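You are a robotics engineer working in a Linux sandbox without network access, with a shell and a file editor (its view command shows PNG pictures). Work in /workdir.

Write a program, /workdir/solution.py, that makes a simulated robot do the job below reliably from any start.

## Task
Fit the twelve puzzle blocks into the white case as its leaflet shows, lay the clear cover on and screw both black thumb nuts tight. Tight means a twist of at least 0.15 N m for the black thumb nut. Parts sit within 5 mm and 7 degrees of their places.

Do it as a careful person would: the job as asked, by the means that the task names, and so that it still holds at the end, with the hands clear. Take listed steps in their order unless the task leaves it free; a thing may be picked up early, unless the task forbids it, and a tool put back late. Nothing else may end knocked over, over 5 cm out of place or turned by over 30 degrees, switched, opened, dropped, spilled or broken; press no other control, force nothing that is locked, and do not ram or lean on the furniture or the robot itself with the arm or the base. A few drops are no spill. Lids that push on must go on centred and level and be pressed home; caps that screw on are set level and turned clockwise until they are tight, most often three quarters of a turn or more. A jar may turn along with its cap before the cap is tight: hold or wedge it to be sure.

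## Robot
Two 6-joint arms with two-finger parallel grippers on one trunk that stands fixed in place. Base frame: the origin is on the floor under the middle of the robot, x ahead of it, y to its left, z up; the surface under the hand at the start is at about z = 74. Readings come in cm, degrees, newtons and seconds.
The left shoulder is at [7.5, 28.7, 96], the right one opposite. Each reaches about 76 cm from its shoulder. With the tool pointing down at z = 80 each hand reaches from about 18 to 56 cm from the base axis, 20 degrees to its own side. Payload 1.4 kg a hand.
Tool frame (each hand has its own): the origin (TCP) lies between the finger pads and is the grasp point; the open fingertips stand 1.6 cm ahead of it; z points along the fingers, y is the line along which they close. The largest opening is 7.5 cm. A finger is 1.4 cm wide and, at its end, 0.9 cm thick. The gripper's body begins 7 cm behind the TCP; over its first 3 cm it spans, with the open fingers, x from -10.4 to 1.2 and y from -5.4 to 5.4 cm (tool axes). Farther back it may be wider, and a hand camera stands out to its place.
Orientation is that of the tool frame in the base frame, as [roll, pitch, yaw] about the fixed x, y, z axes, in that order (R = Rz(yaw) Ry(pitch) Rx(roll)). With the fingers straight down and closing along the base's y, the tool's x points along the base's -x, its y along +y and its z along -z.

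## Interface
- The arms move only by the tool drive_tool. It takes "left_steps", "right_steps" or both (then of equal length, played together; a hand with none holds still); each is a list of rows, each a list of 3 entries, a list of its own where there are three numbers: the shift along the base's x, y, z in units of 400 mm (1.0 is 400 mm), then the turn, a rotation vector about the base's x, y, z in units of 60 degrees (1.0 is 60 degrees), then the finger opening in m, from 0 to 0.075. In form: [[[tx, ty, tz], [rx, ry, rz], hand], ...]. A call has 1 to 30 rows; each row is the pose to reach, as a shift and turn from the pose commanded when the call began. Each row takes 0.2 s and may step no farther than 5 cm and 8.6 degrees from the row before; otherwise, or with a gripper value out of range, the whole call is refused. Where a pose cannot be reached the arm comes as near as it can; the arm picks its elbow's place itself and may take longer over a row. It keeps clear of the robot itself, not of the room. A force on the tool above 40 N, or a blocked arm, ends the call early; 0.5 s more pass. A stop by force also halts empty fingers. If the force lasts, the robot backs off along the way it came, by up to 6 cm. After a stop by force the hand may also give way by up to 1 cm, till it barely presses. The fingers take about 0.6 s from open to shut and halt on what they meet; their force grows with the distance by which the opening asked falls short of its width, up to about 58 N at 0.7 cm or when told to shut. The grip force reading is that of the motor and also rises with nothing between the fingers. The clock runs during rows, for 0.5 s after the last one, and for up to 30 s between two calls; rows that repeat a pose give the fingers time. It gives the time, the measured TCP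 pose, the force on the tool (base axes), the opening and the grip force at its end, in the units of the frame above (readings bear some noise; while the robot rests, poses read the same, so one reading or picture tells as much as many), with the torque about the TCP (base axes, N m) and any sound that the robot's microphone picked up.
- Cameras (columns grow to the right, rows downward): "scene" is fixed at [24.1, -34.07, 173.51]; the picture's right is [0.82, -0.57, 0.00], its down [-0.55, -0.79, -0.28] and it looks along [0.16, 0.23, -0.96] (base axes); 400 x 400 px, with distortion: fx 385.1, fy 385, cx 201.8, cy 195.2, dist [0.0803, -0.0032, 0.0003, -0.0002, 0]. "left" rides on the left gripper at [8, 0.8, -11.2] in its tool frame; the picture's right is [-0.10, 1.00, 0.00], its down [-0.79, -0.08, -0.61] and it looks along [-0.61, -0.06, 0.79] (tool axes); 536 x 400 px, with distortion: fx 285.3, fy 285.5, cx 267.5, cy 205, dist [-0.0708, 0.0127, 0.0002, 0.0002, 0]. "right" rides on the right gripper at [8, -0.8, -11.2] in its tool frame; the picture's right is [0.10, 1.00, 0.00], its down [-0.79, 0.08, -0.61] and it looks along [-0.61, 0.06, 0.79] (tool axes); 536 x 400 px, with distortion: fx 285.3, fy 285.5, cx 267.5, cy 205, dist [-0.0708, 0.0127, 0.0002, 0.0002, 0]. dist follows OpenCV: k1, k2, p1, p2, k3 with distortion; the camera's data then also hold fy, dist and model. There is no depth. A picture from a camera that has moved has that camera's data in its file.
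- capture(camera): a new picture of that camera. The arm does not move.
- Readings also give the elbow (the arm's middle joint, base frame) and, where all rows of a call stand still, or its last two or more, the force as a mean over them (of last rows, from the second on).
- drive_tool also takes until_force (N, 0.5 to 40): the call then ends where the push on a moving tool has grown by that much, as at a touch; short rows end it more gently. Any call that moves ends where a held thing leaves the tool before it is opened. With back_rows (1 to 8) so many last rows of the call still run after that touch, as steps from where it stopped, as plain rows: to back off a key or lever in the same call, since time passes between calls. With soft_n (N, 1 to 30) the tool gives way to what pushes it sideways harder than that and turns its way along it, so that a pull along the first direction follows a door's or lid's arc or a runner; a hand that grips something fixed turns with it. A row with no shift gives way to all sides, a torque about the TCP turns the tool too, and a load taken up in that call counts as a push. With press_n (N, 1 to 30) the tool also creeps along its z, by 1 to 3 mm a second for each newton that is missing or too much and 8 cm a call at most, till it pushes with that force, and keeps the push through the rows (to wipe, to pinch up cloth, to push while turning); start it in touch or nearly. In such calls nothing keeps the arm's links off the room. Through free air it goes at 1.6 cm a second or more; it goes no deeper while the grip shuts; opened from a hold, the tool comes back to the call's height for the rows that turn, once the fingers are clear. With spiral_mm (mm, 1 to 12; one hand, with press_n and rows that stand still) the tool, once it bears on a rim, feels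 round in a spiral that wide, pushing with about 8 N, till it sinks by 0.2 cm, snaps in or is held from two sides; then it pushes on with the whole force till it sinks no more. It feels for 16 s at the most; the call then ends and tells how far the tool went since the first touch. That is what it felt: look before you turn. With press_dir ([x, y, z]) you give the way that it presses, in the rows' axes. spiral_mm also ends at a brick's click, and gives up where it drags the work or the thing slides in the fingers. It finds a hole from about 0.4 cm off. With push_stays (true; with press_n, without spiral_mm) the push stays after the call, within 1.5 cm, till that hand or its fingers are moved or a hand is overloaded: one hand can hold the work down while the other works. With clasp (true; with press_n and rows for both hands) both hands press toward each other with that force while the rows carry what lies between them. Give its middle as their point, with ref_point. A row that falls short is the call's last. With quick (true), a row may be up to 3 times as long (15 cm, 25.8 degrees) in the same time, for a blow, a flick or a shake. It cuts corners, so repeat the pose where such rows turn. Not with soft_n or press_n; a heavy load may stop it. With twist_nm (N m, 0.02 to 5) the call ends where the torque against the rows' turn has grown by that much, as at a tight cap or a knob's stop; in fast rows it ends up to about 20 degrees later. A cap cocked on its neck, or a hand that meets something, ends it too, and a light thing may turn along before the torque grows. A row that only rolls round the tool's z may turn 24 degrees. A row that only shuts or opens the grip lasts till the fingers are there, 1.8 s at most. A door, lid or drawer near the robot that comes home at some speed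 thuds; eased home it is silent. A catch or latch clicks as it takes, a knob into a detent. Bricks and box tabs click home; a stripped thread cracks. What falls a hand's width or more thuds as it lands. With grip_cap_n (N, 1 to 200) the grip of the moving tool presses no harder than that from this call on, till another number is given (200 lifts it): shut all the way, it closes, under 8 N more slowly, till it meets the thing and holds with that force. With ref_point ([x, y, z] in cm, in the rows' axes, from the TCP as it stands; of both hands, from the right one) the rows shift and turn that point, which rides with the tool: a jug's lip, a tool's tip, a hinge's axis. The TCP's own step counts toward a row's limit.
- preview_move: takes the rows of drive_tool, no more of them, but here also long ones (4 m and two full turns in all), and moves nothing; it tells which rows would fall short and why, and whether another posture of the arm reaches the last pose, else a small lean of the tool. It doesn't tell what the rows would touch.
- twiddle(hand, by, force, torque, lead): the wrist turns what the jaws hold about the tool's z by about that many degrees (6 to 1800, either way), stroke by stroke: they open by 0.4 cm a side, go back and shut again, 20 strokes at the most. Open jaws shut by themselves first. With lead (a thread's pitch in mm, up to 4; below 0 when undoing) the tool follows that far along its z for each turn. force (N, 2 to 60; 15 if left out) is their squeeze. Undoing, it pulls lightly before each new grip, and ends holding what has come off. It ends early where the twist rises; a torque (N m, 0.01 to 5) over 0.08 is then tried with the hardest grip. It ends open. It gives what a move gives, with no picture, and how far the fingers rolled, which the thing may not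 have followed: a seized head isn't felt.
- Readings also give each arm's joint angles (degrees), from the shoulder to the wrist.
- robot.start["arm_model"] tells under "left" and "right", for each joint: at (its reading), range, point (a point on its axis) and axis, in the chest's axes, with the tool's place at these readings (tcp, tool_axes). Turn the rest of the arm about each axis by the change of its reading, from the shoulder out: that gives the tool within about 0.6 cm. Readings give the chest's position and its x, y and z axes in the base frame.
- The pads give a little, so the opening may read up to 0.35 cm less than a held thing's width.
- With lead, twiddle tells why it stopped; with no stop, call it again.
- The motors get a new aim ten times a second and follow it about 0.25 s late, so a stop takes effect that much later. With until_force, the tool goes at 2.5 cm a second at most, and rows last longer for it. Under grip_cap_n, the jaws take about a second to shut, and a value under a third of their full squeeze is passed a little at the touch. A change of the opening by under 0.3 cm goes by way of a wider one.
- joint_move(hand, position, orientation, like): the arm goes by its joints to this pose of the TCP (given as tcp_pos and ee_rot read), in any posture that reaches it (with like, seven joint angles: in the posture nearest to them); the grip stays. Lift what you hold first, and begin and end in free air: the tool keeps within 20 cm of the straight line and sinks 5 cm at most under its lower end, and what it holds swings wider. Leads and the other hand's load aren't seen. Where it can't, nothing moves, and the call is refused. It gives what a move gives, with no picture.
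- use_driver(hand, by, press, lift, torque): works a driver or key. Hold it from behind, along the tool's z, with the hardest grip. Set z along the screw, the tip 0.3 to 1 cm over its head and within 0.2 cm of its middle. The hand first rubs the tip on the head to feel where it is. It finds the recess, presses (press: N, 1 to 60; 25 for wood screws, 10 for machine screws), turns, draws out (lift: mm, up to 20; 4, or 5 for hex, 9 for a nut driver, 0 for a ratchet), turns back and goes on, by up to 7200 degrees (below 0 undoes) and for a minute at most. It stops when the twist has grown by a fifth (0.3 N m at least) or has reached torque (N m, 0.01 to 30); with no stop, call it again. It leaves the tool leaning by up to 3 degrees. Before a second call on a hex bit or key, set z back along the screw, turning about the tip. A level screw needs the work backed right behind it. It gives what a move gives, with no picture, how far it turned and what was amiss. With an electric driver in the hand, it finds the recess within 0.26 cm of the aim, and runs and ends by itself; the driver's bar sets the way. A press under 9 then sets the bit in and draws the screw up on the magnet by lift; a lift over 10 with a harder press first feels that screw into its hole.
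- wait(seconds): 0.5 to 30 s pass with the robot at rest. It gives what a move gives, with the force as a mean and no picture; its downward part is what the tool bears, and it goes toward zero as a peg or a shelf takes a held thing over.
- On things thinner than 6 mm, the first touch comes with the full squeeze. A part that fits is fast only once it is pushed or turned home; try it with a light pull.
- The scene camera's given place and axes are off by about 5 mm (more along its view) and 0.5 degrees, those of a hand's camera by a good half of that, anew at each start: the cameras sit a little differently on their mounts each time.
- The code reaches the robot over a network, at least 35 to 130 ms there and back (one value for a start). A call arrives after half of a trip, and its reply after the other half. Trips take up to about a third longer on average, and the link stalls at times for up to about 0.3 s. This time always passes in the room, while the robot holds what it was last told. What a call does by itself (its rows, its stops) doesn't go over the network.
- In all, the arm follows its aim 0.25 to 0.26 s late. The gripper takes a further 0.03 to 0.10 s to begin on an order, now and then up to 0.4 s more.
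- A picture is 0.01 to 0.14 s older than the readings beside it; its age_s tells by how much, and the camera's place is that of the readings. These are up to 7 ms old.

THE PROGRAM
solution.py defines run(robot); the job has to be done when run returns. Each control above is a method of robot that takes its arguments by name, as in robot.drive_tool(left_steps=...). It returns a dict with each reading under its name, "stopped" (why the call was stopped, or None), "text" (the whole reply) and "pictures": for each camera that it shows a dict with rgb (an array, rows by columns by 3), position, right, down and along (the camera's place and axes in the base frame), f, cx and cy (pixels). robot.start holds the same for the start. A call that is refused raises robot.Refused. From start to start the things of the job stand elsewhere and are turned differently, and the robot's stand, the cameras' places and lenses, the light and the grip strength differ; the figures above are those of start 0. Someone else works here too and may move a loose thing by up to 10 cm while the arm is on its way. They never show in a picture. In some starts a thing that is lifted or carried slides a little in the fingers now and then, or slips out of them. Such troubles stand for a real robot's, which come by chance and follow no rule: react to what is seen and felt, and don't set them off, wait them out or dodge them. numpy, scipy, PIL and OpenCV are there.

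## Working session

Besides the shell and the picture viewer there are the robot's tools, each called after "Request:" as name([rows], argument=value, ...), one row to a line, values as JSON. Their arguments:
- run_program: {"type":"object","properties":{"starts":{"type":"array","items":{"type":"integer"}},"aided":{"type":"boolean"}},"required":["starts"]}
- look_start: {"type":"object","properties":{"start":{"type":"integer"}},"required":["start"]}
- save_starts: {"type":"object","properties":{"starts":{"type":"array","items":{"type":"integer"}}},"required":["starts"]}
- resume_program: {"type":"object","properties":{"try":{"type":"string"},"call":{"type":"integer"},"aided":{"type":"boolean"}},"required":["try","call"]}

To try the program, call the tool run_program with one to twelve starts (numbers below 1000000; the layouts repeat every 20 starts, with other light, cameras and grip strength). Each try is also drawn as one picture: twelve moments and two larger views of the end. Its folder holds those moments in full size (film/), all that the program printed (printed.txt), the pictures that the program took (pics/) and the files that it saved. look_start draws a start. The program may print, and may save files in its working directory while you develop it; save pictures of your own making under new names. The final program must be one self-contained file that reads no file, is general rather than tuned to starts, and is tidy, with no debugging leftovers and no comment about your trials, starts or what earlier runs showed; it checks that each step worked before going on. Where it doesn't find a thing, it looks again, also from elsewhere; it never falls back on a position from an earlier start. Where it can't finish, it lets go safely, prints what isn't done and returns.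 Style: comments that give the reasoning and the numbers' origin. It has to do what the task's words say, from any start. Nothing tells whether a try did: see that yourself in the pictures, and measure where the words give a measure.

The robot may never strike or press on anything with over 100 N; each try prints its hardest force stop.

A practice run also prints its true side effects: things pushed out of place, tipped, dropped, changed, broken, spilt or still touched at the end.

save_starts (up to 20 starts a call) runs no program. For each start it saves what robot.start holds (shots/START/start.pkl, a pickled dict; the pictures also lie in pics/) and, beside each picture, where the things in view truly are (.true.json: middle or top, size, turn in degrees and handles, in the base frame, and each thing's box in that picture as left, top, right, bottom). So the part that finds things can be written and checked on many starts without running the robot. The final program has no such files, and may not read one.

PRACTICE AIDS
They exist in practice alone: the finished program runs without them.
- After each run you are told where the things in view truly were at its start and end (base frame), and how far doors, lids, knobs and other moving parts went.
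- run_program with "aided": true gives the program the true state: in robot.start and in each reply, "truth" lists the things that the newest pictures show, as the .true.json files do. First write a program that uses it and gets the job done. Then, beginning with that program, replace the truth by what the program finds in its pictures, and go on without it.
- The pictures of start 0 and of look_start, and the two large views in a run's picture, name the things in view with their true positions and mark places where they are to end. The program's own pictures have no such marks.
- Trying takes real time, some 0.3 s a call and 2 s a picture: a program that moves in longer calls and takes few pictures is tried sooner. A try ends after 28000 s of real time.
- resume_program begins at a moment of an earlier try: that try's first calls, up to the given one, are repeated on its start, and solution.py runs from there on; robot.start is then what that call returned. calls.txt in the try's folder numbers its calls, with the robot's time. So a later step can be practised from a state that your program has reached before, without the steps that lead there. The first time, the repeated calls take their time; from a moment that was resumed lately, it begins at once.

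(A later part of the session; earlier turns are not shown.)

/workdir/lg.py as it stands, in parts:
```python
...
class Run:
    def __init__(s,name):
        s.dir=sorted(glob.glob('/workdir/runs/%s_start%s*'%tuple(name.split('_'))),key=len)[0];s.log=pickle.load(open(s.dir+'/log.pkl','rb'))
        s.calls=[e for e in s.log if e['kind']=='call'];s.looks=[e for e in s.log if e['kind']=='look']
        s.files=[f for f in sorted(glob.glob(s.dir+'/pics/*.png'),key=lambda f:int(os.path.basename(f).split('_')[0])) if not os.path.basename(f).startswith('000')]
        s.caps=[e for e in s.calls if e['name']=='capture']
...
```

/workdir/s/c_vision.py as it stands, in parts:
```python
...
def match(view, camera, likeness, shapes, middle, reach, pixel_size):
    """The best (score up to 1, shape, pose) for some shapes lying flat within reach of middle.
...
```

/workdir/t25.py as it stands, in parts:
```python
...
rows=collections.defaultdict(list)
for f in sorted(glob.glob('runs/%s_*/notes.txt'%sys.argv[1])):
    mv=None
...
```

Request:
run_program(starts=[0,1,2,6,7,10])

```text
start 0: the program ran to its end; ended at 811 s after 288 calls; force stops 0; side effects: none; picture: runs/021_start0/film.png
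truly, at the start (base frame, cm): puzzle case middle [42.4, -3.0, 75.9], turned -90.0 degrees; straight puzzle block middle [34.3, 18.0, 74.9], turned -169.0 degrees; squat puzzle block middle [50.6, 23.9, 74.9], turned 44.0 degrees; branched puzzle block middle [60.0, -23.0, 74.9], turned -90.0 degrees; corner puzzle block middle [52.9, -25.6, 74.9], turned -140.0 degrees; elbow puzzle block middle [63.6, -32.2, 74.9], turned 55.0 degrees; cross puzzle block middle [67.7, 21.1, 74.9], turned -7.0 degrees; forked puzzle block middle [43.6, -26.0, 74.9], turned -97.0 degrees; zigzag puzzle block middle [57.5, 10.5, 74.9], turned 19.0 degrees; arch puzzle block middle [45.6, -36.4, 74.9], turned 175.0 degrees; hammer puzzle block middle [40.4, 16.0, 74.9], turned -91.0 degrees; stair puzzle block middle [36.2, 27.3, 74.9], turned 60.0 degrees; stepped puzzle block middle [36.7, -34.7, 74.9], turned 168.0 degrees; window cover middle [56.5, -6.0, 75.1], turned -90.0 degrees; black thumb nut middle [33.6, 10.8, 74.7], turned 175.0 degrees; black thumb nut middle [59.9, 19.2, 74.7], turned -135.0 degrees
truly, at the end (base frame, cm): puzzle case middle [42.4, -2.9, 75.9], turned -90.0 degrees; straight puzzle block middle [43.1, 4.3, 75.4], turned -90.0 degrees; squat puzzle block middle [44.8, 1.9, 75.4], turned -90.0 degrees; branched puzzle block middle [45.6, -2.9, 75.4], turned -90.0 degrees; corner puzzle block middle [44.8, -8.5, 75.4], turned -90.0 degrees; elbow puzzle block middle [43.9, -6.2, 75.4], turned -90.0 degrees; cross puzzle block middle [43.3, -0.5, 75.4], turned 90.0 degrees; forked puzzle block middle [43.6, -26.0, 74.9], turned -97.0 degrees; zigzag puzzle block middle [42.6, -5.9, 76.4], turned 91.0 degrees; arch puzzle block middle [45.6, -36.4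, 74.9], turned 175.0 degrees; hammer puzzle block middle [40.4, 16.0, 74.9], turned -91.0 degrees; stair puzzle block middle [36.2, 27.3, 74.9], turned 60.0 degrees; stepped puzzle block middle [36.7, -34.7, 74.9], turned 168.0 degrees; window cover middle [56.5, -6.0, 75.1], turned -90.0 degrees; black thumb nut middle [33.6, 10.8, 74.7], turned 175.0 degrees; black thumb nut middle [59.9, 19.2, 74.7], turned -135.0 degrees
Trying again, as the thing left the tool.
Trying again, as the thing left the tool.
Trying again, as the thing left the tool.
Trying again, as the thing left the tool.
Trying again, as the thing left the tool.
Trying again, as the Z is out of reach.
Trying again, as the Z is out of reach.
Trying again, as the Z is out of reach.
Trying again, as the Z is out of reach.
Trying again, as the Z is out of reach.
Trying again, as the Z is out of reach.
Trying again, as the Z is out of reach.
Trying again, as the Z is out of reach.
Trying again, as the Z is out of reach.
Trying again, as the Z is out of reach.
Trying again, as the Z is out of reach.
Trying again, as the Z is out of reach.
Trying again, as the Z is out of reach.
Trying again, as the Z is out of reach.
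Trying again, as the Z is out of reach.
Giving up, as a step kept failing. Not done: fit the Z; fit the F; fit the T; fit the U; fit the N; fit the W; lay the cover on; screw the first nut tight; screw the second nut tight.
sim 811 real 1651 cpu 405 pics 119

start 1: the program ran to its end; ended at 2413 s after 1068 calls; force stops 0; side effects: none; picture: runs/021_start1/film.png
truly, at the start (base frame, cm): puzzle case middle [38.0, -4.9, 75.9], turned -86.0 degrees; straight puzzle block middle [52.2, 26.4, 74.9], turned -7.0 degrees; squat puzzle block middle [32.4, 20.7, 74.9], turned 3.0 degrees; branched puzzle block middle [51.2, -28.6, 74.9], turned -112.0 degrees; corner puzzle block middle [31.6, -35.8, 74.9], turned 151.0 degrees; elbow puzzle block middle [59.5, -32.8, 74.9], turned 149.0 degrees; cross puzzle block middle [44.3, 25.7, 74.9], turned -69.0 degrees; forked puzzle block middle [31.5, -25.5, 74.9], turned 160.0 degrees; zigzag puzzle block middle [42.0, 15.7, 74.9], turned -37.0 degrees; arch puzzle block middle [43.4, -21.6, 74.9], turned -39.0 degrees; hammer puzzle block middle [50.7, 14.9, 74.9], turned -139.0 degrees; stair puzzle block middle [68.2, 23.8, 74.9], turned 62.0 degrees; stepped puzzle block middle [44.6, -30.7, 74.9], turned 95.0 degrees; window cover middle [51.5, -6.0, 75.1], turned -90.0 degrees; black thumb nut middle [30.2, 12.0, 74.7], turned 20.0 degrees; black thumb nut middle [32.0, 27.1, 74.7], turned 17.0 degrees
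truly, at the end (base frame, cm): puzzle case middle [38.0, -4.8, 75.9], turned -86.0 degrees; straight puzzle block middle [38.4, 2.4, 75.4], turned -86.0 degrees; squat puzzle block middle [40.1, 0.1, 75.4], turned -86.0 degrees; branched puzzle block middle [48.9, 10.2, 74.9], turned -19.0 degrees; corner puzzle block middle [40.6, -10.2, 75.4], turned -87.0 degrees; elbow puzzle block middle [59.5, -32.8, 74.9], turned 149.0 degrees; cross puzzle block middle [44.3, 25.7, 74.9], turned -69.0 degrees; forked puzzle block middle [31.5, -25.5, 74.9], turned 160.0 degrees; zigzag puzzle block middle [42.0, 15.7, 74.9], turned -37.0 degrees; arch puzzle block middle [43.4, -21.6, 74.9], turned -39.0 degrees; hammer puzzle block middle [50.7, 14.9, 74.9], turned -139.0 degrees; stair puzzle block middle [68.2, 23.8, 74.9], turned 62.0 degrees; stepped puzzle block middle [44.6, -30.7, 74.9], turned 95.0 degrees; window cover middle [51.5, -6.0, 75.1], turned -90.0 degrees; black thumb nut middle [30.2, 12.0, 74.7], turned 20.0 degrees; black thumb nut middle [32.0, 27.1, 74.7], turned 17.0 degrees
Trying again, as the thing left the tool.
Trying again, as the thing left the tool.
Trying again, as the thing left the tool.
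Trying again, as the Y was not gripped.
Trying again, as the Y is not where it was.
Trying again, as the Y was not gripped.
Trying again, as the Y was not found.
Trying again, as the Y was not found.
Trying again, as the Y was not found.
Trying again, as the Y was not found.
Trying again, as the Y was not found.
Trying again, as the Y was not found.
Trying again, as the Y was not found.
Trying again, as the Y was not found.
Trying again, as the Y was not found.
Trying again, as the Y was not found.
Trying again, as the Y was not found.
Trying again, as the Y was not found.
Giving up, as a step kept failing. Not done: fit the Y; fit the X; fit the L; fit the Z; fit the F; fit the T; fit the U; fit the N; fit the W; lay the cover on; screw the first nut tight; screw the second nut tight.
sim 2413 real 3768 cpu 374 pics 447

start 2: the program ran to its end; ended at 1563 s after 790 calls; force stops 0; side effects: none; picture: runs/021_start2/film.png
truly, at the start (base frame, cm): puzzle case middle [34.9, 4.5, 75.9], turned -91.0 degrees; straight puzzle block middle [53.5, 32.7, 74.9], turned -69.0 degrees; squat puzzle block middle [43.5, 32.1, 74.9], turned -97.0 degrees; branched puzzle block middle [48.3, -23.4, 74.9], turned 157.0 degrees; corner puzzle block middle [34.9, -26.0, 74.9], turned 159.0 degrees; elbow puzzle block middle [60.2, -22.9, 74.9], turned 17.0 degrees; cross puzzle block middle [63.0, 30.5, 74.9], turned 155.0 degrees; forked puzzle block middle [31.6, -18.2, 74.9], turned -4.0 degrees; zigzag puzzle block middle [32.8, 36.8, 74.9], turned 9.0 degrees; arch puzzle block middle [51.4, -10.9, 74.9], turned 51.0 degrees; hammer puzzle block middle [46.0, 23.4, 74.9], turned 82.0 degrees; stair puzzle block middle [36.8, 24.2, 74.9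], turned -60.0 degrees; stepped puzzle block middle [39.9, -12.9, 74.9], turned -145.0 degrees; window cover middle [50.7, 5.8, 75.1], turned -84.0 degrees; black thumb nut middle [55.3, 26.4, 74.7], turned 151.0 degrees; black thumb nut middle [29.4, 21.9, 74.7], turned 14.0 degrees
truly, at the end (base frame, cm): puzzle case middle [34.5, 4.4, 75.9], turned -91.0 degrees; straight puzzle block middle [35.3, 11.5, 75.4], turned -92.0 degrees; squat puzzle block middle [36.9, 9.1, 75.4], turned -92.0 degrees; branched puzzle block middle [37.6, 4.2, 75.4], turned -91.0 degrees; elbow puzzle block middle [36.0, 1.0, 75.4], turned -91.0 degrees; cross puzzle block middle [35.2, 6.8, 75.4], turned 178.0 degrees; forked puzzle block middle [33.6, 3.5, 75.4], turned -91.0 degrees; arch puzzle block middle [32.0, -2.1, 75.4], turned -91.0 degrees; hammer puzzle block middle [32.2, 10.1, 75.4], turned -91.0 degrees; stair puzzle block middle [32.1, 6.9, 75.4], turned -92.0 degrees; stepped puzzle block middle [31.3, 2.9, 75.4], turned -91.0 degrees; window cover middle [34.4, 4.3, 77.5], turned -91.0 degrees; black thumb nut middle [34.7, 14.2, 77.5], turned 126.0 degrees; black thumb nut middle [34.4, -5.4, 77.5], turned 80.0 degrees; brass thumb nut middle [36.5, -33.5, 74.7], turned 0.0 degrees; clamp bar middle [44.6, -44.0, 74.4], turned -90.0 degrees
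Trying again, as the thing left the tool.
Trying again, as the thing left the tool.
Trying again, as the thing left the tool.
Trying again, as the thing left the tool.
Trying again, as the thing left the tool.
Trying again, as the thing left the tool.
Trying again, as the thing left the tool.
Trying again, as the thing left the tool.
sim 1563 real 3116 cpu 274 pics 254

start 6: the program ran to its end; ended at 790 s after 365 calls; force stops 27, the hardest at 62 N; side effects: none; picture: runs/021_start6/film.png
truly, at the start (base frame, cm): puzzle case middle [29.5, -11.2, 75.9], turned -89.0 degrees; straight puzzle block middle [42.5, 8.0, 74.9], turned 41.0 degrees; squat puzzle block middle [33.6, 19.6, 74.9], turned 73.0 degrees; branched puzzle block middle [50.8, -29.1, 74.9], turned -84.0 degrees; corner puzzle block middle [55.6, -39.5, 74.9], turned 64.0 degrees; elbow puzzle block middle [44.5, -37.5, 74.9], turned -99.0 degrees; cross puzzle block middle [43.3, 22.4, 74.9], turned 87.0 degrees; forked puzzle block middle [27.5, -42.5, 74.9], turned 79.0 degrees; zigzag puzzle block middle [25.2, 7.9, 74.9], turned -10.0 degrees; arch puzzle block middle [25.0, -33.0, 74.9], turned 65.0 degrees; hammer puzzle block middle [53.8, 23.3, 74.9], turned 164.0 degrees; stair puzzle block middle [58.9, 15.5, 74.9], turned 89.0 degrees; stepped puzzle block middle [35.8, -28.9, 74.9], turned -70.0 degrees; window cover middle [43.5, -10.8, 75.1], turned -94.0 degrees; black thumb nut middle [34.3, 6.1, 74.7], turned 84.0 degrees; black thumb nut middle [52.7, 15.6, 74.7], turned -174.0 degrees
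truly, at the end (base frame, cm): puzzle case middle [29.5, -11.2, 75.9], turned -89.0 degrees; straight puzzle block middle [30.1, -3.9, 75.4], turned 92.0 degrees; squat puzzle block middle [31.8, -6.3, 75.4], turned -88.0 degrees; branched puzzle block middle [32.7, -11.1, 75.4], turned -88.0 degrees; corner puzzle block middle [32.0, -16.7, 75.4], turned 1.0 degrees; elbow puzzle block middle [46.2, -26.3, 74.9], turned 2.0 degrees; cross puzzle block middle [30.2, -8.7, 75.4], turned 180.0 degrees; forked puzzle block middle [27.5, -42.5, 74.9], turned 79.0 degrees; zigzag puzzle block middle [25.2, 7.9, 74.9], turned -10.0 degrees; arch puzzle block middle [25.0, -33.0, 74.9], turned 65.0 degrees; hammer puzzle block middle [53.8, 23.3, 74.9], turned 164.0 degrees; stair puzzle block middle [58.9, 15.5, 74.9], turned 89.0 degrees; stepped puzzle block middle [35.8, -28.9, 74.9], turned -70.0 degrees; window cover middle [43.5, -10.8, 75.1], turned -94.0 degrees; black thumb nut middle [29.2, 11.3, 74.7], turned 84.0 degrees; black thumb nut middle [52.7, 15.6, 74.7], turned -174.0 degrees
force on the tool passed its limit at 44 N (the readings are from after the stop); the commanded pose is now the measured one).
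Trying again, as the right arm did not get there (stopped in row 11 (right hand): the force on the tool passed its limit at 40 N (the readings are from after the stop); the commanded pose is now the measured one).
Trying again, as the right arm did not get there (stopped in row 11 (right hand): the force on the tool passed its limit at 40 N (the readings are from after the stop); the commanded pose is now the measured one).
Trying again, as the right arm did not get there (stopped in row 3 (right hand): the force on the tool passed its limit at 40 N (the readings are from after the stop); the commanded pose is now the measured one).
Trying again, as the right arm did not get there (stopped in row 9 (right hand): the force on the tool passed its limit at 41 N (the readings are from after the stop); the commanded pose is now the measured one).
Trying again, as the right arm did not get there (stopped in row 3 (right hand): the force on the tool passed its limit at 40 N (the readings are from after the stop); the commanded pose is now the measured one).
Trying again, as the right arm did not get there (stopped in row 3 (right hand): the force on the tool passed its limit at 40 N (the readings are from after the stop); the commanded pose is now the measured one).
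Trying again, as the right arm did not get there (stopped in row 5 (right hand): the force on the tool passed its limit at 41 N (the readings are from after the stop); the commanded pose is now the measured one).
Trying again, as the right arm did not get there (stopped in row 3 (right hand): the force on the tool passed its limit at 40 N (the readings are from after the stop); the commanded pose is now the measured one).
Trying again, as the right arm did not get there (stopped in row 9 (right hand): the force on the tool passed its limit at 41 N (the readings are from after the stop); the commanded pose is now the measured one).
Giving up, as a step kept failing. Not done: fit the L; fit the Z; fit the F; fit the T; fit the U; fit the N; fit the W; lay the cover on; screw the first nut tight; screw the second nut tight.
Withdrawing is held up, as the right arm did not get there (stopped in row 7 (right hand): the force on the tool passed its limit at 44 N (the readings are from after the stop); the commanded pose is now the measured one).
sim 790 real 1733 cpu 278 pics 142

start 7: the program ran to its end; ended at 863 s after 414 calls; force stops 0; side effects: none; picture: runs/021_start7/film.png
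truly, at the start (base frame, cm): puzzle case middle [36.6, -2.3, 75.9], turned 83.0 degrees; straight puzzle block middle [60.8, 30.5, 74.9], turned 86.0 degrees; squat puzzle block middle [29.4, 19.4, 74.9], turned -52.0 degrees; branched puzzle block middle [55.1, -22.4, 74.9], turned -91.0 degrees; corner puzzle block middle [41.2, -32.8, 74.9], turned -95.0 degrees; elbow puzzle block middle [42.0, -24.1, 74.9], turned 20.0 degrees; cross puzzle block middle [34.9, 26.6, 74.9], turned -164.0 degrees; forked puzzle block middle [32.8, -24.8, 74.9], turned -174.0 degrees; zigzag puzzle block middle [50.4, 16.2, 74.9], turned 67.0 degrees; arch puzzle block middle [34.3, -36.9, 74.9], turned 178.0 degrees; hammer puzzle block middle [66.4, 24.0, 74.9], turned 156.0 degrees; stair puzzle block middle [51.5, 24.3, 74.9], turned 144.0 degrees; stepped puzzle block middle [49.0, -32.6, 74.9], turned 53.0 degrees; window cover middle [50.7, -5.7, 75.1], turned -92.0 degrees; black thumb nut middle [33.3, 12.9, 74.7], turned 114.0 degrees; black thumb nut middle [40.2, 18.6, 74.7], turned -10.0 degrees
truly, at the end (base frame, cm): puzzle case middle [36.6, -2.2, 75.9], turned 83.0 degrees; straight puzzle block middle [38.3, 4.8, 75.4], turned 82.0 degrees; squat puzzle block middle [39.6, 2.2, 75.4], turned -98.0 degrees; branched puzzle block middle [39.8, -2.7, 75.4], turned -97.0 degrees; corner puzzle block middle [38.3, -8.1, 75.4], turned -97.0 degrees; elbow puzzle block middle [37.8, -5.6, 75.4], turned -98.0 degrees; cross puzzle block middle [37.8, 0.0, 75.4], turned 172.0 degrees; forked puzzle block middle [35.8, -3.0, 75.4], turned -98.0 degrees; zigzag puzzle block middle [35.4, -6.1, 75.4], turned 83.0 degrees; arch puzzle block middle [33.4, -8.3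, 75.4], turned -97.0 degrees; hammer puzzle block middle [34.9, 3.7, 75.4], turned -98.0 degrees; stair puzzle block middle [34.6, 0.4, 75.4], turned -96.0 degrees; stepped puzzle block middle [33.4, -3.4, 75.4], turned -98.0 degrees; window cover middle [36.6, -2.3, 77.5], turned -98.0 degrees; black thumb nut middle [33.3, 12.9, 74.7], turned 114.0 degrees; brass thumb nut middle [36.5, -43.5, 74.7], turned 0.0 degrees
Trying again, as the I is not where it was.
Trying again, as the thing left the tool.
Trying again, as the thing left the tool.
Trying again, as the thing left the tool.
Trying again, as the thing left the tool.
Trying again, as the thing left the tool.
Trying again, as the thing left the tool.
Trying again, as the thing left the tool.
Trying again, as the cover is out of reach.
Trying again, as the cover is out of reach.
Trying again, as the cover is out of reach.
Trying again, as the cover is out of reach.
Trying again, as the cover is out of reach.
Trying again, as the cover is out of reach.
Trying again, as the cover is out of reach.
Giving up, as a step kept failing. Not done: lay the cover on; screw the first nut tight; screw the second nut tight.
sim 862 real 1682 cpu 250 pics 166

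start 10: the program ran to its end; ended at 3185 s after 963 calls; force stops 0; side effects: none; picture: runs/021_start10/film.png
truly, at the start (base frame, cm): puzzle case middle [35.2, 3.7, 75.9], turned -81.0 degrees; straight puzzle block middle [48.6, 29.7, 74.9], turned -5.0 degrees; squat puzzle block middle [31.4, 33.7, 74.9], turned 43.0 degrees; branched puzzle block middle [56.3, -22.2, 74.9], turned 117.0 degrees; corner puzzle block middle [38.1, -19.1, 74.9], turned -7.0 degrees; elbow puzzle block middle [47.7, -19.7, 74.9], turned 9.0 degrees; cross puzzle block middle [43.5, 28.5, 74.9], turned -90.0 degrees; forked puzzle block middle [30.1, -19.5, 74.9], turned 1.0 degrees; zigzag puzzle block middle [36.4, 23.5, 74.9], turned -17.0 degrees; arch puzzle block middle [47.1, -12.1, 74.9], turned -62.0 degrees; hammer puzzle block middle [55.1, 25.9, 74.9], turned 175.0 degrees; stair puzzle block middle [47.5, 20.4, 74.9], turned 146.0 degrees; stepped puzzle block middle [30.1, -29.3, 74.9], turned -80.0 degrees; window cover middle [51.5, 4.0, 75.1], turned -90.0 degrees; black thumb nut middle [43.7, 35.2, 74.7], turned 49.0 degrees; black thumb nut middle [66.2, 36.7, 74.7], turned 7.0 degrees
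truly, at the end (base frame, cm): puzzle case middle [35.2, 3.9, 75.9], turned -81.0 degrees; branched puzzle block middle [56.3, -22.2, 74.9], turned 117.0 degrees; corner puzzle block middle [38.1, -19.1, 74.9], turned -7.0 degrees; elbow puzzle block middle [47.7, -19.7, 74.9], turned 9.0 degrees; cross puzzle block middle [43.5, 28.5, 74.9], turned -90.0 degrees; forked puzzle block middle [30.1, -19.5, 74.9], turned 1.0 degrees; zigzag puzzle block middle [36.4, 23.5, 74.9], turned -17.0 degrees; arch puzzle block middle [47.1, -12.1, 74.9], turned -62.0 degrees; hammer puzzle block middle [55.1, 25.9, 74.9], turned 175.0 degrees; stair puzzle block middle [47.5, 20.4, 74.9], turned 146.0 degrees; stepped puzzle block middle [30.1, -29.3, 74.9], turned -80.0 degrees; window cover middle [51.5, 4.0, 75.1], turned -90.0 degrees; black thumb nut middle [43.7, 35.2, 74.7], turned 49.0 degrees; black thumb nut middle [66.2, 36.7, 74.7], turned 7.0 degrees; brass thumb nut middle [36.5, -33.5, 74.7], turned 0.0 degrees; clamp bar middle [44.6, -44.0, 74.4], turned -90.0 degrees
Trying again, as the thing left the tool.
Trying again, as the P is not where it was.
Trying again, as the P is not where it was.
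Trying again, as the P is not where it was.
Trying again, as the P is not where it was.
Trying again, as the P is not where it was.
Trying again, as the P was not found.
Trying again, as the P was not found.
Trying again, as the P was not found.
Trying again, as the P was not found.
Trying again, as the P was not found.
Trying again, as the P was not found.
Trying again, as the P was not found.
Trying again, as the P was not found.
Trying again, as the P was not found.
Trying again, as the P was not found.
Giving up, as a step kept failing. Not done: fit the P; fit the V; fit the Y; fit the X; fit the L; fit the Z; fit the F; fit the T; fit the U; fit the N; fit the W; lay the cover on; screw the first nut tight; screw the second nut tight.
sim 3185 real 4714 cpu 1079 pics 390
```

```bash
cd /workdir; cat > nt.py <<'E'
"""nt.py RUN KEY FROM_PIC TO_PIC: compact notes"""
import sys,re,glob
run,key,a,b=sys.argv[1:5];d=sorted(glob.glob('runs/%s_start%s*'%tuple(run.split('_'))),key=len)[0]
out=''
for l in open(d+'/notes.txt'):
    m=re.match(r' *[\d.]+ #(\d+) p(\d+) (.*)',l)
    if not m or not int(a)<=int(m[2])<=int(b): continue
    t=m[3]
    if t.startswith('look'): out+=' %s%s[%s]'%(m[2],t.split()[2],' '.join(x for x in t.split()[4:] if any(x.startswith(k) for k in key.split(',')) or '*' in x))
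    elif t.startswith('lined'): out+=' ~'+t.split()[-1]
    elif not t.startswith('STOPPED'): out+='\n#%s %s'%(m[1],re.sub(r'\s+',' ',t)[:110])
print(out)
E
for r in 0 1 6 7 10; do echo $r $(grep DROP runs/021_start$r/notes.txt | awk '{print $3 $5}'); done; grep -n DROP runs/021_start6/notes.txt | tail -2; python3 nt.py 021_6 L,V 60 112 | cut -c1-260
```

```text
0 p27P p54Y p69X p88L p101Z
1 p26P p40V p58Y
6 p34V p48Y p82L
7 p46Y p60X p88F p108T p123U p145W p158cover
10 p26P
84: 250.8 #118 p48 DROP Y [ 36.97 -13.83  77.94] [2.61 7.98 3.94]
157: 431.8 #212 p82 DROP L [ 36.31 -19.89  77.79] [8.63 7.22 3.79]
 60r[V:95/80] ~1.87 61r[V:96/78] ~0.80
#150 short 1.05
#151 short 0.08 62r[V:98/61]
#154 MOVE X left w 4.7 yaw 0 tilt 0 None 63l[] 64l[] ~0.39
#160 down [ 1.76 -0.76 1.03]
#161 gripped 4.58 65l[] 66l[V:100/54 L:100/22] 67l[V:100/55 L:100/21] ~0.96 68l[V:100/55 L:100/19] ~0.28 69l[V:100/57 L:100/15]
#171 in hand X lowest 7.0 [ 0.01 0.01 7.49 -0.09 0.14 -0.02] F [0.7 0.8 1.9] 70l[V:100/50 L:100/24]
#174 PLACED X True [ 0.64 -1.55 -0.63 -0.27 0.05 1.58]
#174 POKE right [-4. -1.45 1.64] [ 0. 0.8 -0. ] 71r[] 72r[] ~1.94 73r[] ~0.58
#183 short 1.04
#184 short 0.36 74r[]
#187 POKE left [-0.09 -0.8 1.64] [-0.86 0. -0. ] 75l[V:100/50 L:90/20] 76l[V:100/54 L:100/19] ~1.97 77l[V:100/53 L:100/19] ~0.44
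#196 short 1.29
#197 short -0.11 78l[V:100/51 L:100/18]
#200 MOVE L right w 1.5 yaw 180 tilt 0 None 79r[L:98/63] 80r[L:100/50] ~1.68 81r[L:94/74] ~0.85
#208 down [-0.44 -0.11 -0.38]
#209 gripped 1.38 82r[L:100/34]
#212 DROP L [ 36.31 -19.89 77.79] [8.63 7.22 3.79]
#214 TROUBLE the thing left the tool 83r[V:89/29 L:0/31] 84r[V:100/40 L:0/39] 85r[V:100/31 L:0/47 fi*94/18] 86r[V:95/62 L:0/45] 87r[V:95/20 L:0/17] 88r[L:0/26] 89r[V:100/52 L*78/33]
#227 MOVE L right w 1.5 yaw 0 tilt 32 [ 40.6 -26.76] 90r[V:96/28 L:0/47]
#229 TROUBLE the L is not where it was 91r[V:96/28 L:0/47] 92r[V:100/28 L*82/17]
#232 MOVE L right w 1.5 yaw 90 tilt 32 [ 40.6 -26.76] 93r[V:97/39 L:73/38] 94r[V:97/36 L:72/44] ~2.72
#236 TROUBLE the right arm does not reach that far 95r[V:97/36 L:61/52]
#237 MOVE L right w 1.5 yaw 90 tilt 42 [ 40.6 -26.76] 96r[V:94/39 L:71/28] 97r[V:94/38 L:71/32] ~1.30
#242 down [ 0.81 -0.31 4.45]
#243 gripped 1.40 98r[V:97/37 L:52/34] 99r[L*83/24]
#248 TROUBLE the right arm did not get there (stopped in row 12 (right hand): the force on the tool passed its limi 100r[L:95/24] 101r[L:84/25]
#253 TROUBLE in recovery the right arm did not get there (stopped in row 2 (right hand): the force on the tool pass 102r[L:95/24] 103r[L:75/24]
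#258 TROUBLE the right arm did not get there (stopped in row 7 (right hand): the force on the tool passed its limit 104r[L:83/24] 105r[L:83/24]
#263 TROUBLE in recovery the right arm did not get there (stopped in row 6 (right hand): the force on the tool pass 106r[L:95/24] 107r[L:75/24]
#268 TROUBLE the right arm did not get there (stopped in row 6 (right hand): the force on the tool passed its limit 108r[L:95/24] 109r[L:91/24]
#273 TROUBLE in recovery the right arm did not get there (stopped in row 8 (right hand): the force on the tool pass 110r[L:79/24] 111r[L:83/24]
#277 TROUBLE the right arm did not get there (stopped in row 7 (right hand): the force on the tool passed its limit 112r[L:95/24]
#280 TROUBLE in recovery the right arm did not get there (stopped in row 3 (right hand): the force on the tool pass
```

```bash
cd /workdir; ls; wc -l s/*; cat build.sh; cat x/full.py; cat x/drop.py; cat dev.py
```

```text
__pycache__
an1.py
an10.py
an11.py
an12.py
an13.py
an14.py
an2.py
an3.py
an4.py
an5.py
an5b.py
an6.py
an7.py
an8.py
an9.py
bench.pkl
build.sh
dbg.py
dev.py
ed.py
fing.pkl
fit6.pkl
fit6b.pkl
fit6c.pkl
lg.py
mkstate.py
mock.py
mont.py
nt.py
pics
runs
s
s_bak0
s_bak1
s_bak2
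s_bak3
s_bak4
s_bak5
shots
solution.py
src
start0
t1.py
t10.py
t11.py
t12.py
t13.py
t14.py
t15.py
t16.py
t17.py
t18.py
t19.py
t1b.py
t2.py
t20.py
t21.py
t22.py
t23.py
t24.py
t25.py
t26.py
t3.py
t3b.py
t4.py
t5.py
t6.py
t7.py
t8.py
t9.py
tape.pkl
tr.py
v
x
   169 s/a_geom.py
   185 s/b_shapes.py
   383 s/c_vision.py
   397 s/d_world.py
   171 s/e_arm.py
   401 s/f_plan.py
   295 s/g_job.py
   223 s/h_job.py
  2224 total
#!/bin/bash
# build.sh [experiment.py...]: solution.py = parts + wrapper + experiments
cd /workdir; cat s/?_*.py > solution.py
if [ -n "$1" ]; then cat dev.py "$@" >> solution.py; fi
python3 -m py_compile solution.py && wc -l solution.py
run = wrapped(run)
RNG = np.random.default_rng()
_travel = Worker.travel
DROPS = dict(n=0, done={'I'})
def travel(self, arm, goal, opening=None):
    t = self.load
    if t and t.name not in DROPS['done'] and t.shape is not NUT and RNG.random() < 0.6:
        DROPS['done'].add(t.name)
        path = Obstacles(self.world, arm).route(arm, goal, arm.opening, t)
        if path:
            k = RNG.integers(len(path)) + 1
            arm.follow(path[:k]); note('DROP', t.name, t.pose[:3, 3], (inverse(self.case.local) @ t.pose)[:3, 3])
            arm.grip(arm.opening + 1.2); arm.grip(0)
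            raise Stopped('the thing left the tool')
    return _travel(self, arm, goal, opening)
Worker.travel = travel
run = wrapped(run)
# ---- development wrapper (not part of the final program)
import pickle, time, traceback, copy, sys
np.set_printoptions(precision=2, suppress=True, linewidth=200)
DEV = dict(log=[], pics=0, t0=time.time(), job=None, lines=[], time=0, truth=None)
def note(*a):
    DEV['lines'].append('%6.1f #%d p%d ' % (DEV['time'], DEV.get('calls', 0), DEV['pics']) + ' '.join(str(x) for x in a))
class Spy:
    def __init__(s, robot):
        s.r = robot; s.start = robot.start; s.Refused = robot.Refused
    def __getattr__(s, name):
        def call(**kw):
            o = getattr(s.r, name)(**kw)
            DEV['calls'] = DEV.get('calls', 0) + 1
            DEV['time'] = o.get('time', DEV['time'])
            if name == 'capture': DEV['pics'] += 1
            if o.get('truth'): DEV['truth'] = o['truth']
            e = {k: v for k, v in o.items() if k != 'pictures'}
            if o.get('pictures'): e['pictures'] = {c: {k: v for k, v in p.items() if k != 'rgb'} for c, p in o['pictures'].items()}
            DEV['log'].append(dict(kind='call', n=DEV['calls'], pic=DEV['pics'], name=name, kw=kw, o=e))
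            if o.get('stopped'): note('STOPPED', name, o['stopped'])
            return o
        return call
def snapshot(w):
    return dict(P=w.P.astype(np.float32), leaflet=w.leaflet, bench=w.bench,
                arms=[{k: copy.deepcopy(v) for k, v in vars(a).items() if k != 'robot'} for a in w.arms],
                things={n: dict({k: copy.deepcopy(v) for k, v in vars(t).items() if k not in ('shape', 'holder', 'seen_in', 'grasp')}, holder=t.holder and t.holder.side) for n, t in w.things.items()})
_vinit = View.__init__
def vinit(s, picture, arm):
    _vinit(s, picture, arm); s.n = DEV['pics']
View.__init__ = vinit
_commit = Fit.commit
def commit(s):
    DEV['txt'] = ' '.join('%s%s%d/%d' % (t.name[:2], '*' if t in s.fresh else ':', a * 100, n) for t, (a, n) in getattr(s, 'support', {}).items())
    _commit(s)
Fit.commit = commit
_observe = World.observe
def observe(w, view, *a, **k):
    before = snapshot(w); t = time.process_time(); r = _observe(w, view, *a, **k)
    DEV['log'].append(dict(kind='look', n=view.n, side=view.arm.side, q=view.q, opening=view.opening, args=(a, k), before=before, after=dict(snapshot(w), P=None)))
    note('look', view.n, view.arm.side[0], a or k or '', '%.1fs' % (time.process_time() - t), DEV['txt'])
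    return r
World.observe = observe
def dump():
    pickle.dump(DEV['log'], open('log.pkl', 'wb')); open('notes.txt', 'w').write('\n'.join(DEV['lines']) + '\n')
def wrapped(body):
    def run(robot):
        try: body(Spy(robot))
        except Exception: note(traceback.format_exc()); print(traceback.format_exc()[-900:])
        finally: dump(); print('sim %.0f real %.0f cpu %.0f pics %d' % (DEV['time'], time.time() - DEV['t0'], time.process_time(), DEV['pics']))
    return run
```

```bash
cd /workdir; cat s/g_job.py
```

```text
# --------------------------------------------------------------------------- looking and handling

# First looks of the left arm (x, y, z, yaw, tilt, opening); the right one mirrors them. They are
# high and near enough to clear the leaflet and the rack wherever those stand, and they vary all
# joints, which shows up the errors of each.
FIRST_LOOKS = [(24, 22, 97, 0, 0, 7.5), (26, 6, 97, -15, 0, 1.5), (39, 2, 94, 50, 0, 7.5),
               (41, 22, 95, 10, 0, 1.5), (38, 19, 93, -85, 12, 7.5), (41, 10, 91, -10, 18, 4.0)]
FINGERTIPS = np.array([[0, -1.5, TIP], [0, 1.5, TIP]])


class Worker:
    """The skills that do not depend on what is being built. One arm works while the other waits."""

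    def __init__(self, robot):
        self.arms = [Arm(robot, 'left'), Arm(robot, 'right')]
        self.world = World(self.arms)
        self.case, self.things = self.world.case, self.world.things
        self.active = self.grasp = self.attempt = None
        self.failed = []        # (thing, arm, grasp) that led to trouble
        self.sides = itertools.cycle((0, 30, -30, 15, -15))     # so that no search repeats the last

    @property
    def load(self):
        return next((thing for thing in self.things.values() if thing.holder), None)

    def travel(self, arm, goal, opening=None):
        """Goes to a tool pose through free air, drawing up and back as far as need be."""
        if self.active is not arm:
            self.park()
        self.active, arm.lead = arm, USUAL_LEAD
        opening = arm.aimed_opening if opening is None else opening
        path = Obstacles(self.world, arm).route(arm, goal, max(opening, arm.opening), self.load)
        if path is None:
            raise Trouble('there is no free way for the %s arm' % arm.side)
        arm.follow(path, opening)

    def park(self):
        if self.active:
            self.travel(self.active, parking(self.active, self.world.bench))
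        self.active = None

    def look(self, arm):
        view = arm.picture()
        view.hide_hand()
        self.world.observe(view)

    def survey(self):
        """Finds the errors of the arms and cameras, and what lies where."""
        views = []
        for arm in self.arms:
            arm.slide(parking(arm, None), 3)
        for arm, side in zip(self.arms, (1, -1)):
            own = []
            for x, y, z, yaw, tilt, opening in FIRST_LOOKS:
                arm.swing(tool_at(x, side * y, z, side * yaw, tilt), opening)
                own.append(arm.picture())
            arm.swing(parking(arm, None))
            arm.adapt_to(own)
            views.append(own)
        views = [view for pair in zip(*views) for view in pair]
        self.world.take_survey(views)
        if self.case.local is None:
            raise Trouble('the case was not found')
        self.world.leaflet, self.world.bench = find_bench(views, self.case.local)
        for arm in self.arms:
            arm.swing(parking(arm, self.world.bench))

    def find(self, thing):
        """Looks over the bench, from where the thing was last, till it is found."""
        spots = apply(self.world.bench, grid((7, -8, -24), (29, -29, 14, -14, 0), [0]).reshape(-1, 3))
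        spots = [spot for spot in spots if self.world.within_bench(spot)]
        if thing.local is not None:
            last = thing.local[:3, 3]
            spots = [last] * 3 + sorted(spots, key=lambda spot: np.linalg.norm(spot - last))
        for spot in 2 * spots:
            if thing.sure:
                return
            self.look_at(spot, next(self.sides))
        if not thing.sure:
            raise Trouble('the %s was not found' % thing.name)

    def look_at(self, spot, side):
        """Takes a picture, from about that side, with a spot just clear of the shut fingers."""
        shape, leaflet = self.world.fixtures()[0]
        turns = sorted((0, 15, -15, 30, -30, 50, -50), key=lambda turn: abs(turn - side))
        for arm in sorted(self.arms, key=lambda arm: np.linalg.norm(spot - SHOULDERS[arm.side])):
            obstacles = Obstacles(self.world, arm)
            azimuth = bearing(spot - SHOULDERS[arm.side])
            for away, turn, tilt in itertools.product((25, 33), turns, (5, 18, 30)):
                R = tool_at(0, 0, 0, azimuth + turn, tilt)[:3, :3]
                eye = spot - away * R @ ry(-20) @ UP
                tool = pose(R, eye - R @ arm.mount[:3, 3])
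                hidden = cast([(shape, shifted(leaflet, -eye))], (spot - eye)[None])[0][0] < 1
                if not hidden and strain(arm, tool) < 2 \
                        and obstacles.clearance(arm, arm.joints_for(tool), tool, 0) > 1.9:
                    self.travel(arm, tool, 0.3)
                    return self.look(arm)
        return None

    def line_up(self, arm, target, points, within, check):
        """Lands till some points on the tool are near enough to where they would be at target()."""
        for attempt in range(5):
            arm.land(target())
            self.look(arm)
            check()
            note('lined', 10 * (arm.pose - target())[:3, 3], 'miss %.2f' % (10 * arm.miss(target(), points())))
            if arm.miss(target(), points()) < within * 1.25 ** attempt:
                return
        raise Trouble('the %s hand could not be lined up' % arm.side)

    def come_down_on(self, arm, thing, hold, depth, opening):
        """Brings the tool to a pose in a thing's frame at which the fingers go that deep down it."""
        def above(height):
            return shifted(thing.local @ hold, height * UP)

        def check():
            if not thing.sure or distance(thing.local, planned) > 1 \
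                    or angle_between(thing.local, planned) > 10 and not thing.shape.is_round:
                raise Trouble('the %s is not where it was' % thing.name)

        planned = thing.local
        self.travel(arm, above(depth + 3.7), opening)
        self.look(arm)
        check()
        self.line_up(arm, lambda: above(depth + 0.7), lambda: FINGERTIPS, 0.14, check)
        arm.lower(above(0))
        note('down', 10 * (arm.pose - above(0))[:3, 3])

    def drag(self, arm, thing, tool, way):
        hold = inverse(thing.local) @ tool
        self.come_down_on(arm, thing, hold, 0.7, 0)
        arm.lower(shifted(thing.local @ hold, way), 0.3)
        note('dragged', 10 * (arm.pose - shifted(thing.local @ hold, way))[:3, 3], arm.force)
        thing.sure = False
        self.world.reset(thing, shifted(thing.local, way), 2, 15)
        arm.slide(shifted(arm.pose, 4 * UP), 0.7)
        self.look(arm)

    def pick(self, arm, thing, grasp):
        self.grasp, self.attempt = grasp, (thing, arm, grasp)
        self.come_down_on(arm, thing, grasp.tool, grasp.depth, grasp.opening)
        lying = inverse(arm.pose) @ thing.local
        arm.grip(0)
        note('gripped %.2f' % arm.opening)
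        if not grasp.holds(arm.opening):
            thing.sure = False
            raise Trouble('the %s was not gripped' % thing.name)
        # The pads centre the thing between them and square it up.
        local = pose(grasp.tool[:3, :3].T, lying[:3, 3])
        local[1, 3] = inverse(grasp.tool)[1, 3]
        thing.holder, rise = arm, 2.8 + 1.5 * thing.in_case
        thing.in_case = False
        self.world.reset(thing, local, 0.08, 1, flat=False)
        arm.slide(shifted(arm.pose, rise * UP), 0.7)
        self.look(arm)

    def let_go(self, arm):
        """Opens no more than it takes, so the fingers touch no neighbour, and rises."""
        arm.grip(min(self.grasp.release, arm.opening + 0.8))
        arm.slide(shifted(arm.pose, 3.8 * UP), 0.7)
        self.look(arm)

    def set_down(self, arm, thing, spot):
        def above(height):
            return shifted(spot @ inverse(thing.local), height * UP)

        self.travel(arm, above(2.5))
        self.look(arm)
        arm.land(above(1))
        arm.lower(above(-0.05))
        resting = level(*thing.pose[:2, 3], TABLE, heading(thing.pose))
        thing.holder = None
        self.world.reset(thing, resting, 0.2, 2)
        self.let_go(arm)

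    def fetch(self, thing, goals):
        """Picks a thing up in a way that suits one of its goals in the case; gives arm and goal."""
        for _ in range(7):
            self.find(self.case)
            self.find(thing)
            move = Planner(self.world, thing, self.failed).next_move(
                [self.case.local @ goal for goal in goals])
            if move is None:
                self.bring_within_reach(thing)
                continue
            arm, grasp, target, final = move
            goal = inverse(self.case.local) @ target
            note('MOVE', thing.name, arm.side, 'w %.1f yaw %d tilt %d' % (grasp.width, grasp.yaw, grasp.tilt), None if final else target[:2, 3])
            self.pick(arm, thing, grasp)
            if final:
                return arm, goal
            self.set_down(arm, thing, target)
        raise Trouble('no way was found to hold the %s for its place' % thing.name)

    def bring_within_reach(self, wanted):
        """Drags a thing that cannot be gripped where it lies, or else clears what is in the way."""
        move = Planner(self.world, wanted).any_drag()
        if move:
            note('MOVE', wanted.name, move[0].side, 'w 0 yaw %d tilt %d' % (bearing(-move[2]), round(180 - lean(move[1]))), 'drag', move[2])
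            return self.drag(move[0], wanted, *move[1:])
        others = [thing for thing in self.world.known() if thing not in (wanted, self.case)
                  and not thing.in_case and distance(thing.local, wanted.local) < 25]
        others.sort(key=lambda thing: distance(thing.local, wanted.local))
        # It may take more than one; the nearest of the fewest that would do goes first.
        for gone in [[thing] for thing in others] + [others[:n] for n in range(2, len(others) + 1)]:
            freed = Planner(self.world, wanted, without=gone)
            if freed.any_hold(wanted.local) or freed.any_drag():
                for thing in gone:
                    planner = Planner(self.world, thing, self.failed)
                    hold = planner.any_hold(thing.local)
                    if hold:
                        arm, grasp = hold
                        note('MOVE', thing.name, arm.side, 'w %.1f yaw %d tilt %d' % (grasp.width, grasp.yaw, grasp.tilt), 'aside')
                        self.pick(arm, thing, grasp)
                        return self.set_down(arm, thing, planner.resting_place(arm, wanted))
        wanted.sure = False
        raise Trouble('the %s is out of reach' % wanted.name)

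    def poke(self, start, way):
        """Pushes with the shut fingertips: from a point in the case's frame, by a shift in it."""
        def tool(hold, shift):
            return self.case.local @ shifted(hold, start + shift)

        # The fingers push with their flat front or with a side; their back is sloped.
        holds = [pose(R, -R @ [0, 0, TIP]) for turn in (180, 90, -90) for tilt in (0, 12, 22)
                 for R in [tool_at(0, 0, 0, bearing(way) + turn, tilt)[:3, :3]]]
        obstacles = {arm: Obstacles(self.world, arm) for arm in self.arms}

        def cost(arm, hold):
            T = tool(hold, 0)
            room = obstacles[arm].clearance(arm, backward(arm.side, T), T, 0)
            return strain(arm, T) + ((180 - lean(hold)) / 12) ** 2 if room > 0.1 else np.inf

        _, best = cheapest(list(itertools.product(self.arms, holds)), lambda arm, hold: 0, cost)
        if best is None:
            return False
        arm, hold = best
        note('POKE', arm.side, start, way)
        self.travel(arm, tool(hold, 3.5 * UP), 0)
        self.look(arm)
        self.line_up(arm, lambda: tool(hold, 1.5 * UP), lambda: FINGERTIPS / 3, 0.1, lambda: None)
        arm.lower(tool(hold, 0))
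        arm.lower(tool(hold, way), 0.1)
        # Friction leaves the hand a millimetre or two short.
        for _ in range(3 if way[:2].any() else 0):
            short = (tool(hold, way) - arm.pose)[:3, 3] @ self.case.local[:3, :3] @ unit(way)
            note('short %.2f' % (10 * short))
            if short < 0.04:
                break
            arm.lead = arm.lead + np.r_[self.case.local[:3, :3] @ unit(way) * 0.8 * short, 0, 0, 0]
            arm.lower(tool(hold, way), 0.1)
        arm.lower(tool(hold, 0.3 * UP))
        arm.slide(shifted(arm.pose, 3.5 * UP), 0.7)
        self.look(arm)
        return True

    def recover(self):
        """After trouble, gets back to empty hands in free air."""
        arm, thing = self.active, self.load
        if arm is None:
            return
        if thing and not self.grasp.holds(arm.opening):
            fallen = level(*thing.pose[:2, 3], TABLE, heading(thing.pose))
            thing.holder, thing.sure = None, False
            self.world.reset(thing, fallen, 3, 20, flat=False)
        if not self.load and arm.aimed_opening < arm.opening - 0.3:
            arm.grip(arm.opening + 0.8)
        if arm.pose[2, 3] < TABLE + 6:
            arm.slide(shifted(arm.pose, 3.5 * UP), 0.7)
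        self.look(arm)
        if self.load:
            self.set_down(arm, thing, Planner(self.world, thing).resting_place(arm))

    def withdraw(self):
        """Ends with empty hands, drawn back. What has no better place is let down where it is."""
        for _ in range(3):
            try:
                if self.load:
                    self.recover()
                return self.park()
            except Trouble as trouble:
                print('Withdrawing is held up, as %s.' % trouble)
                arm, thing = self.active, self.load
                with contextlib.suppress(Trouble):
                    if thing:
                        arm.follow(arm.line_to(shifted(arm.pose, (TABLE - thing.pose[2, 3]) * UP), 0.4),
                                   until_force=10)
                with contextlib.suppress(Trouble):
                    if thing:
                        thing.local, thing.holder = thing.pose, None
                        arm.grip(arm.opening + 1)
                    arm.slide(shifted(arm.pose, 4 * UP), 0.7)
        return None
```

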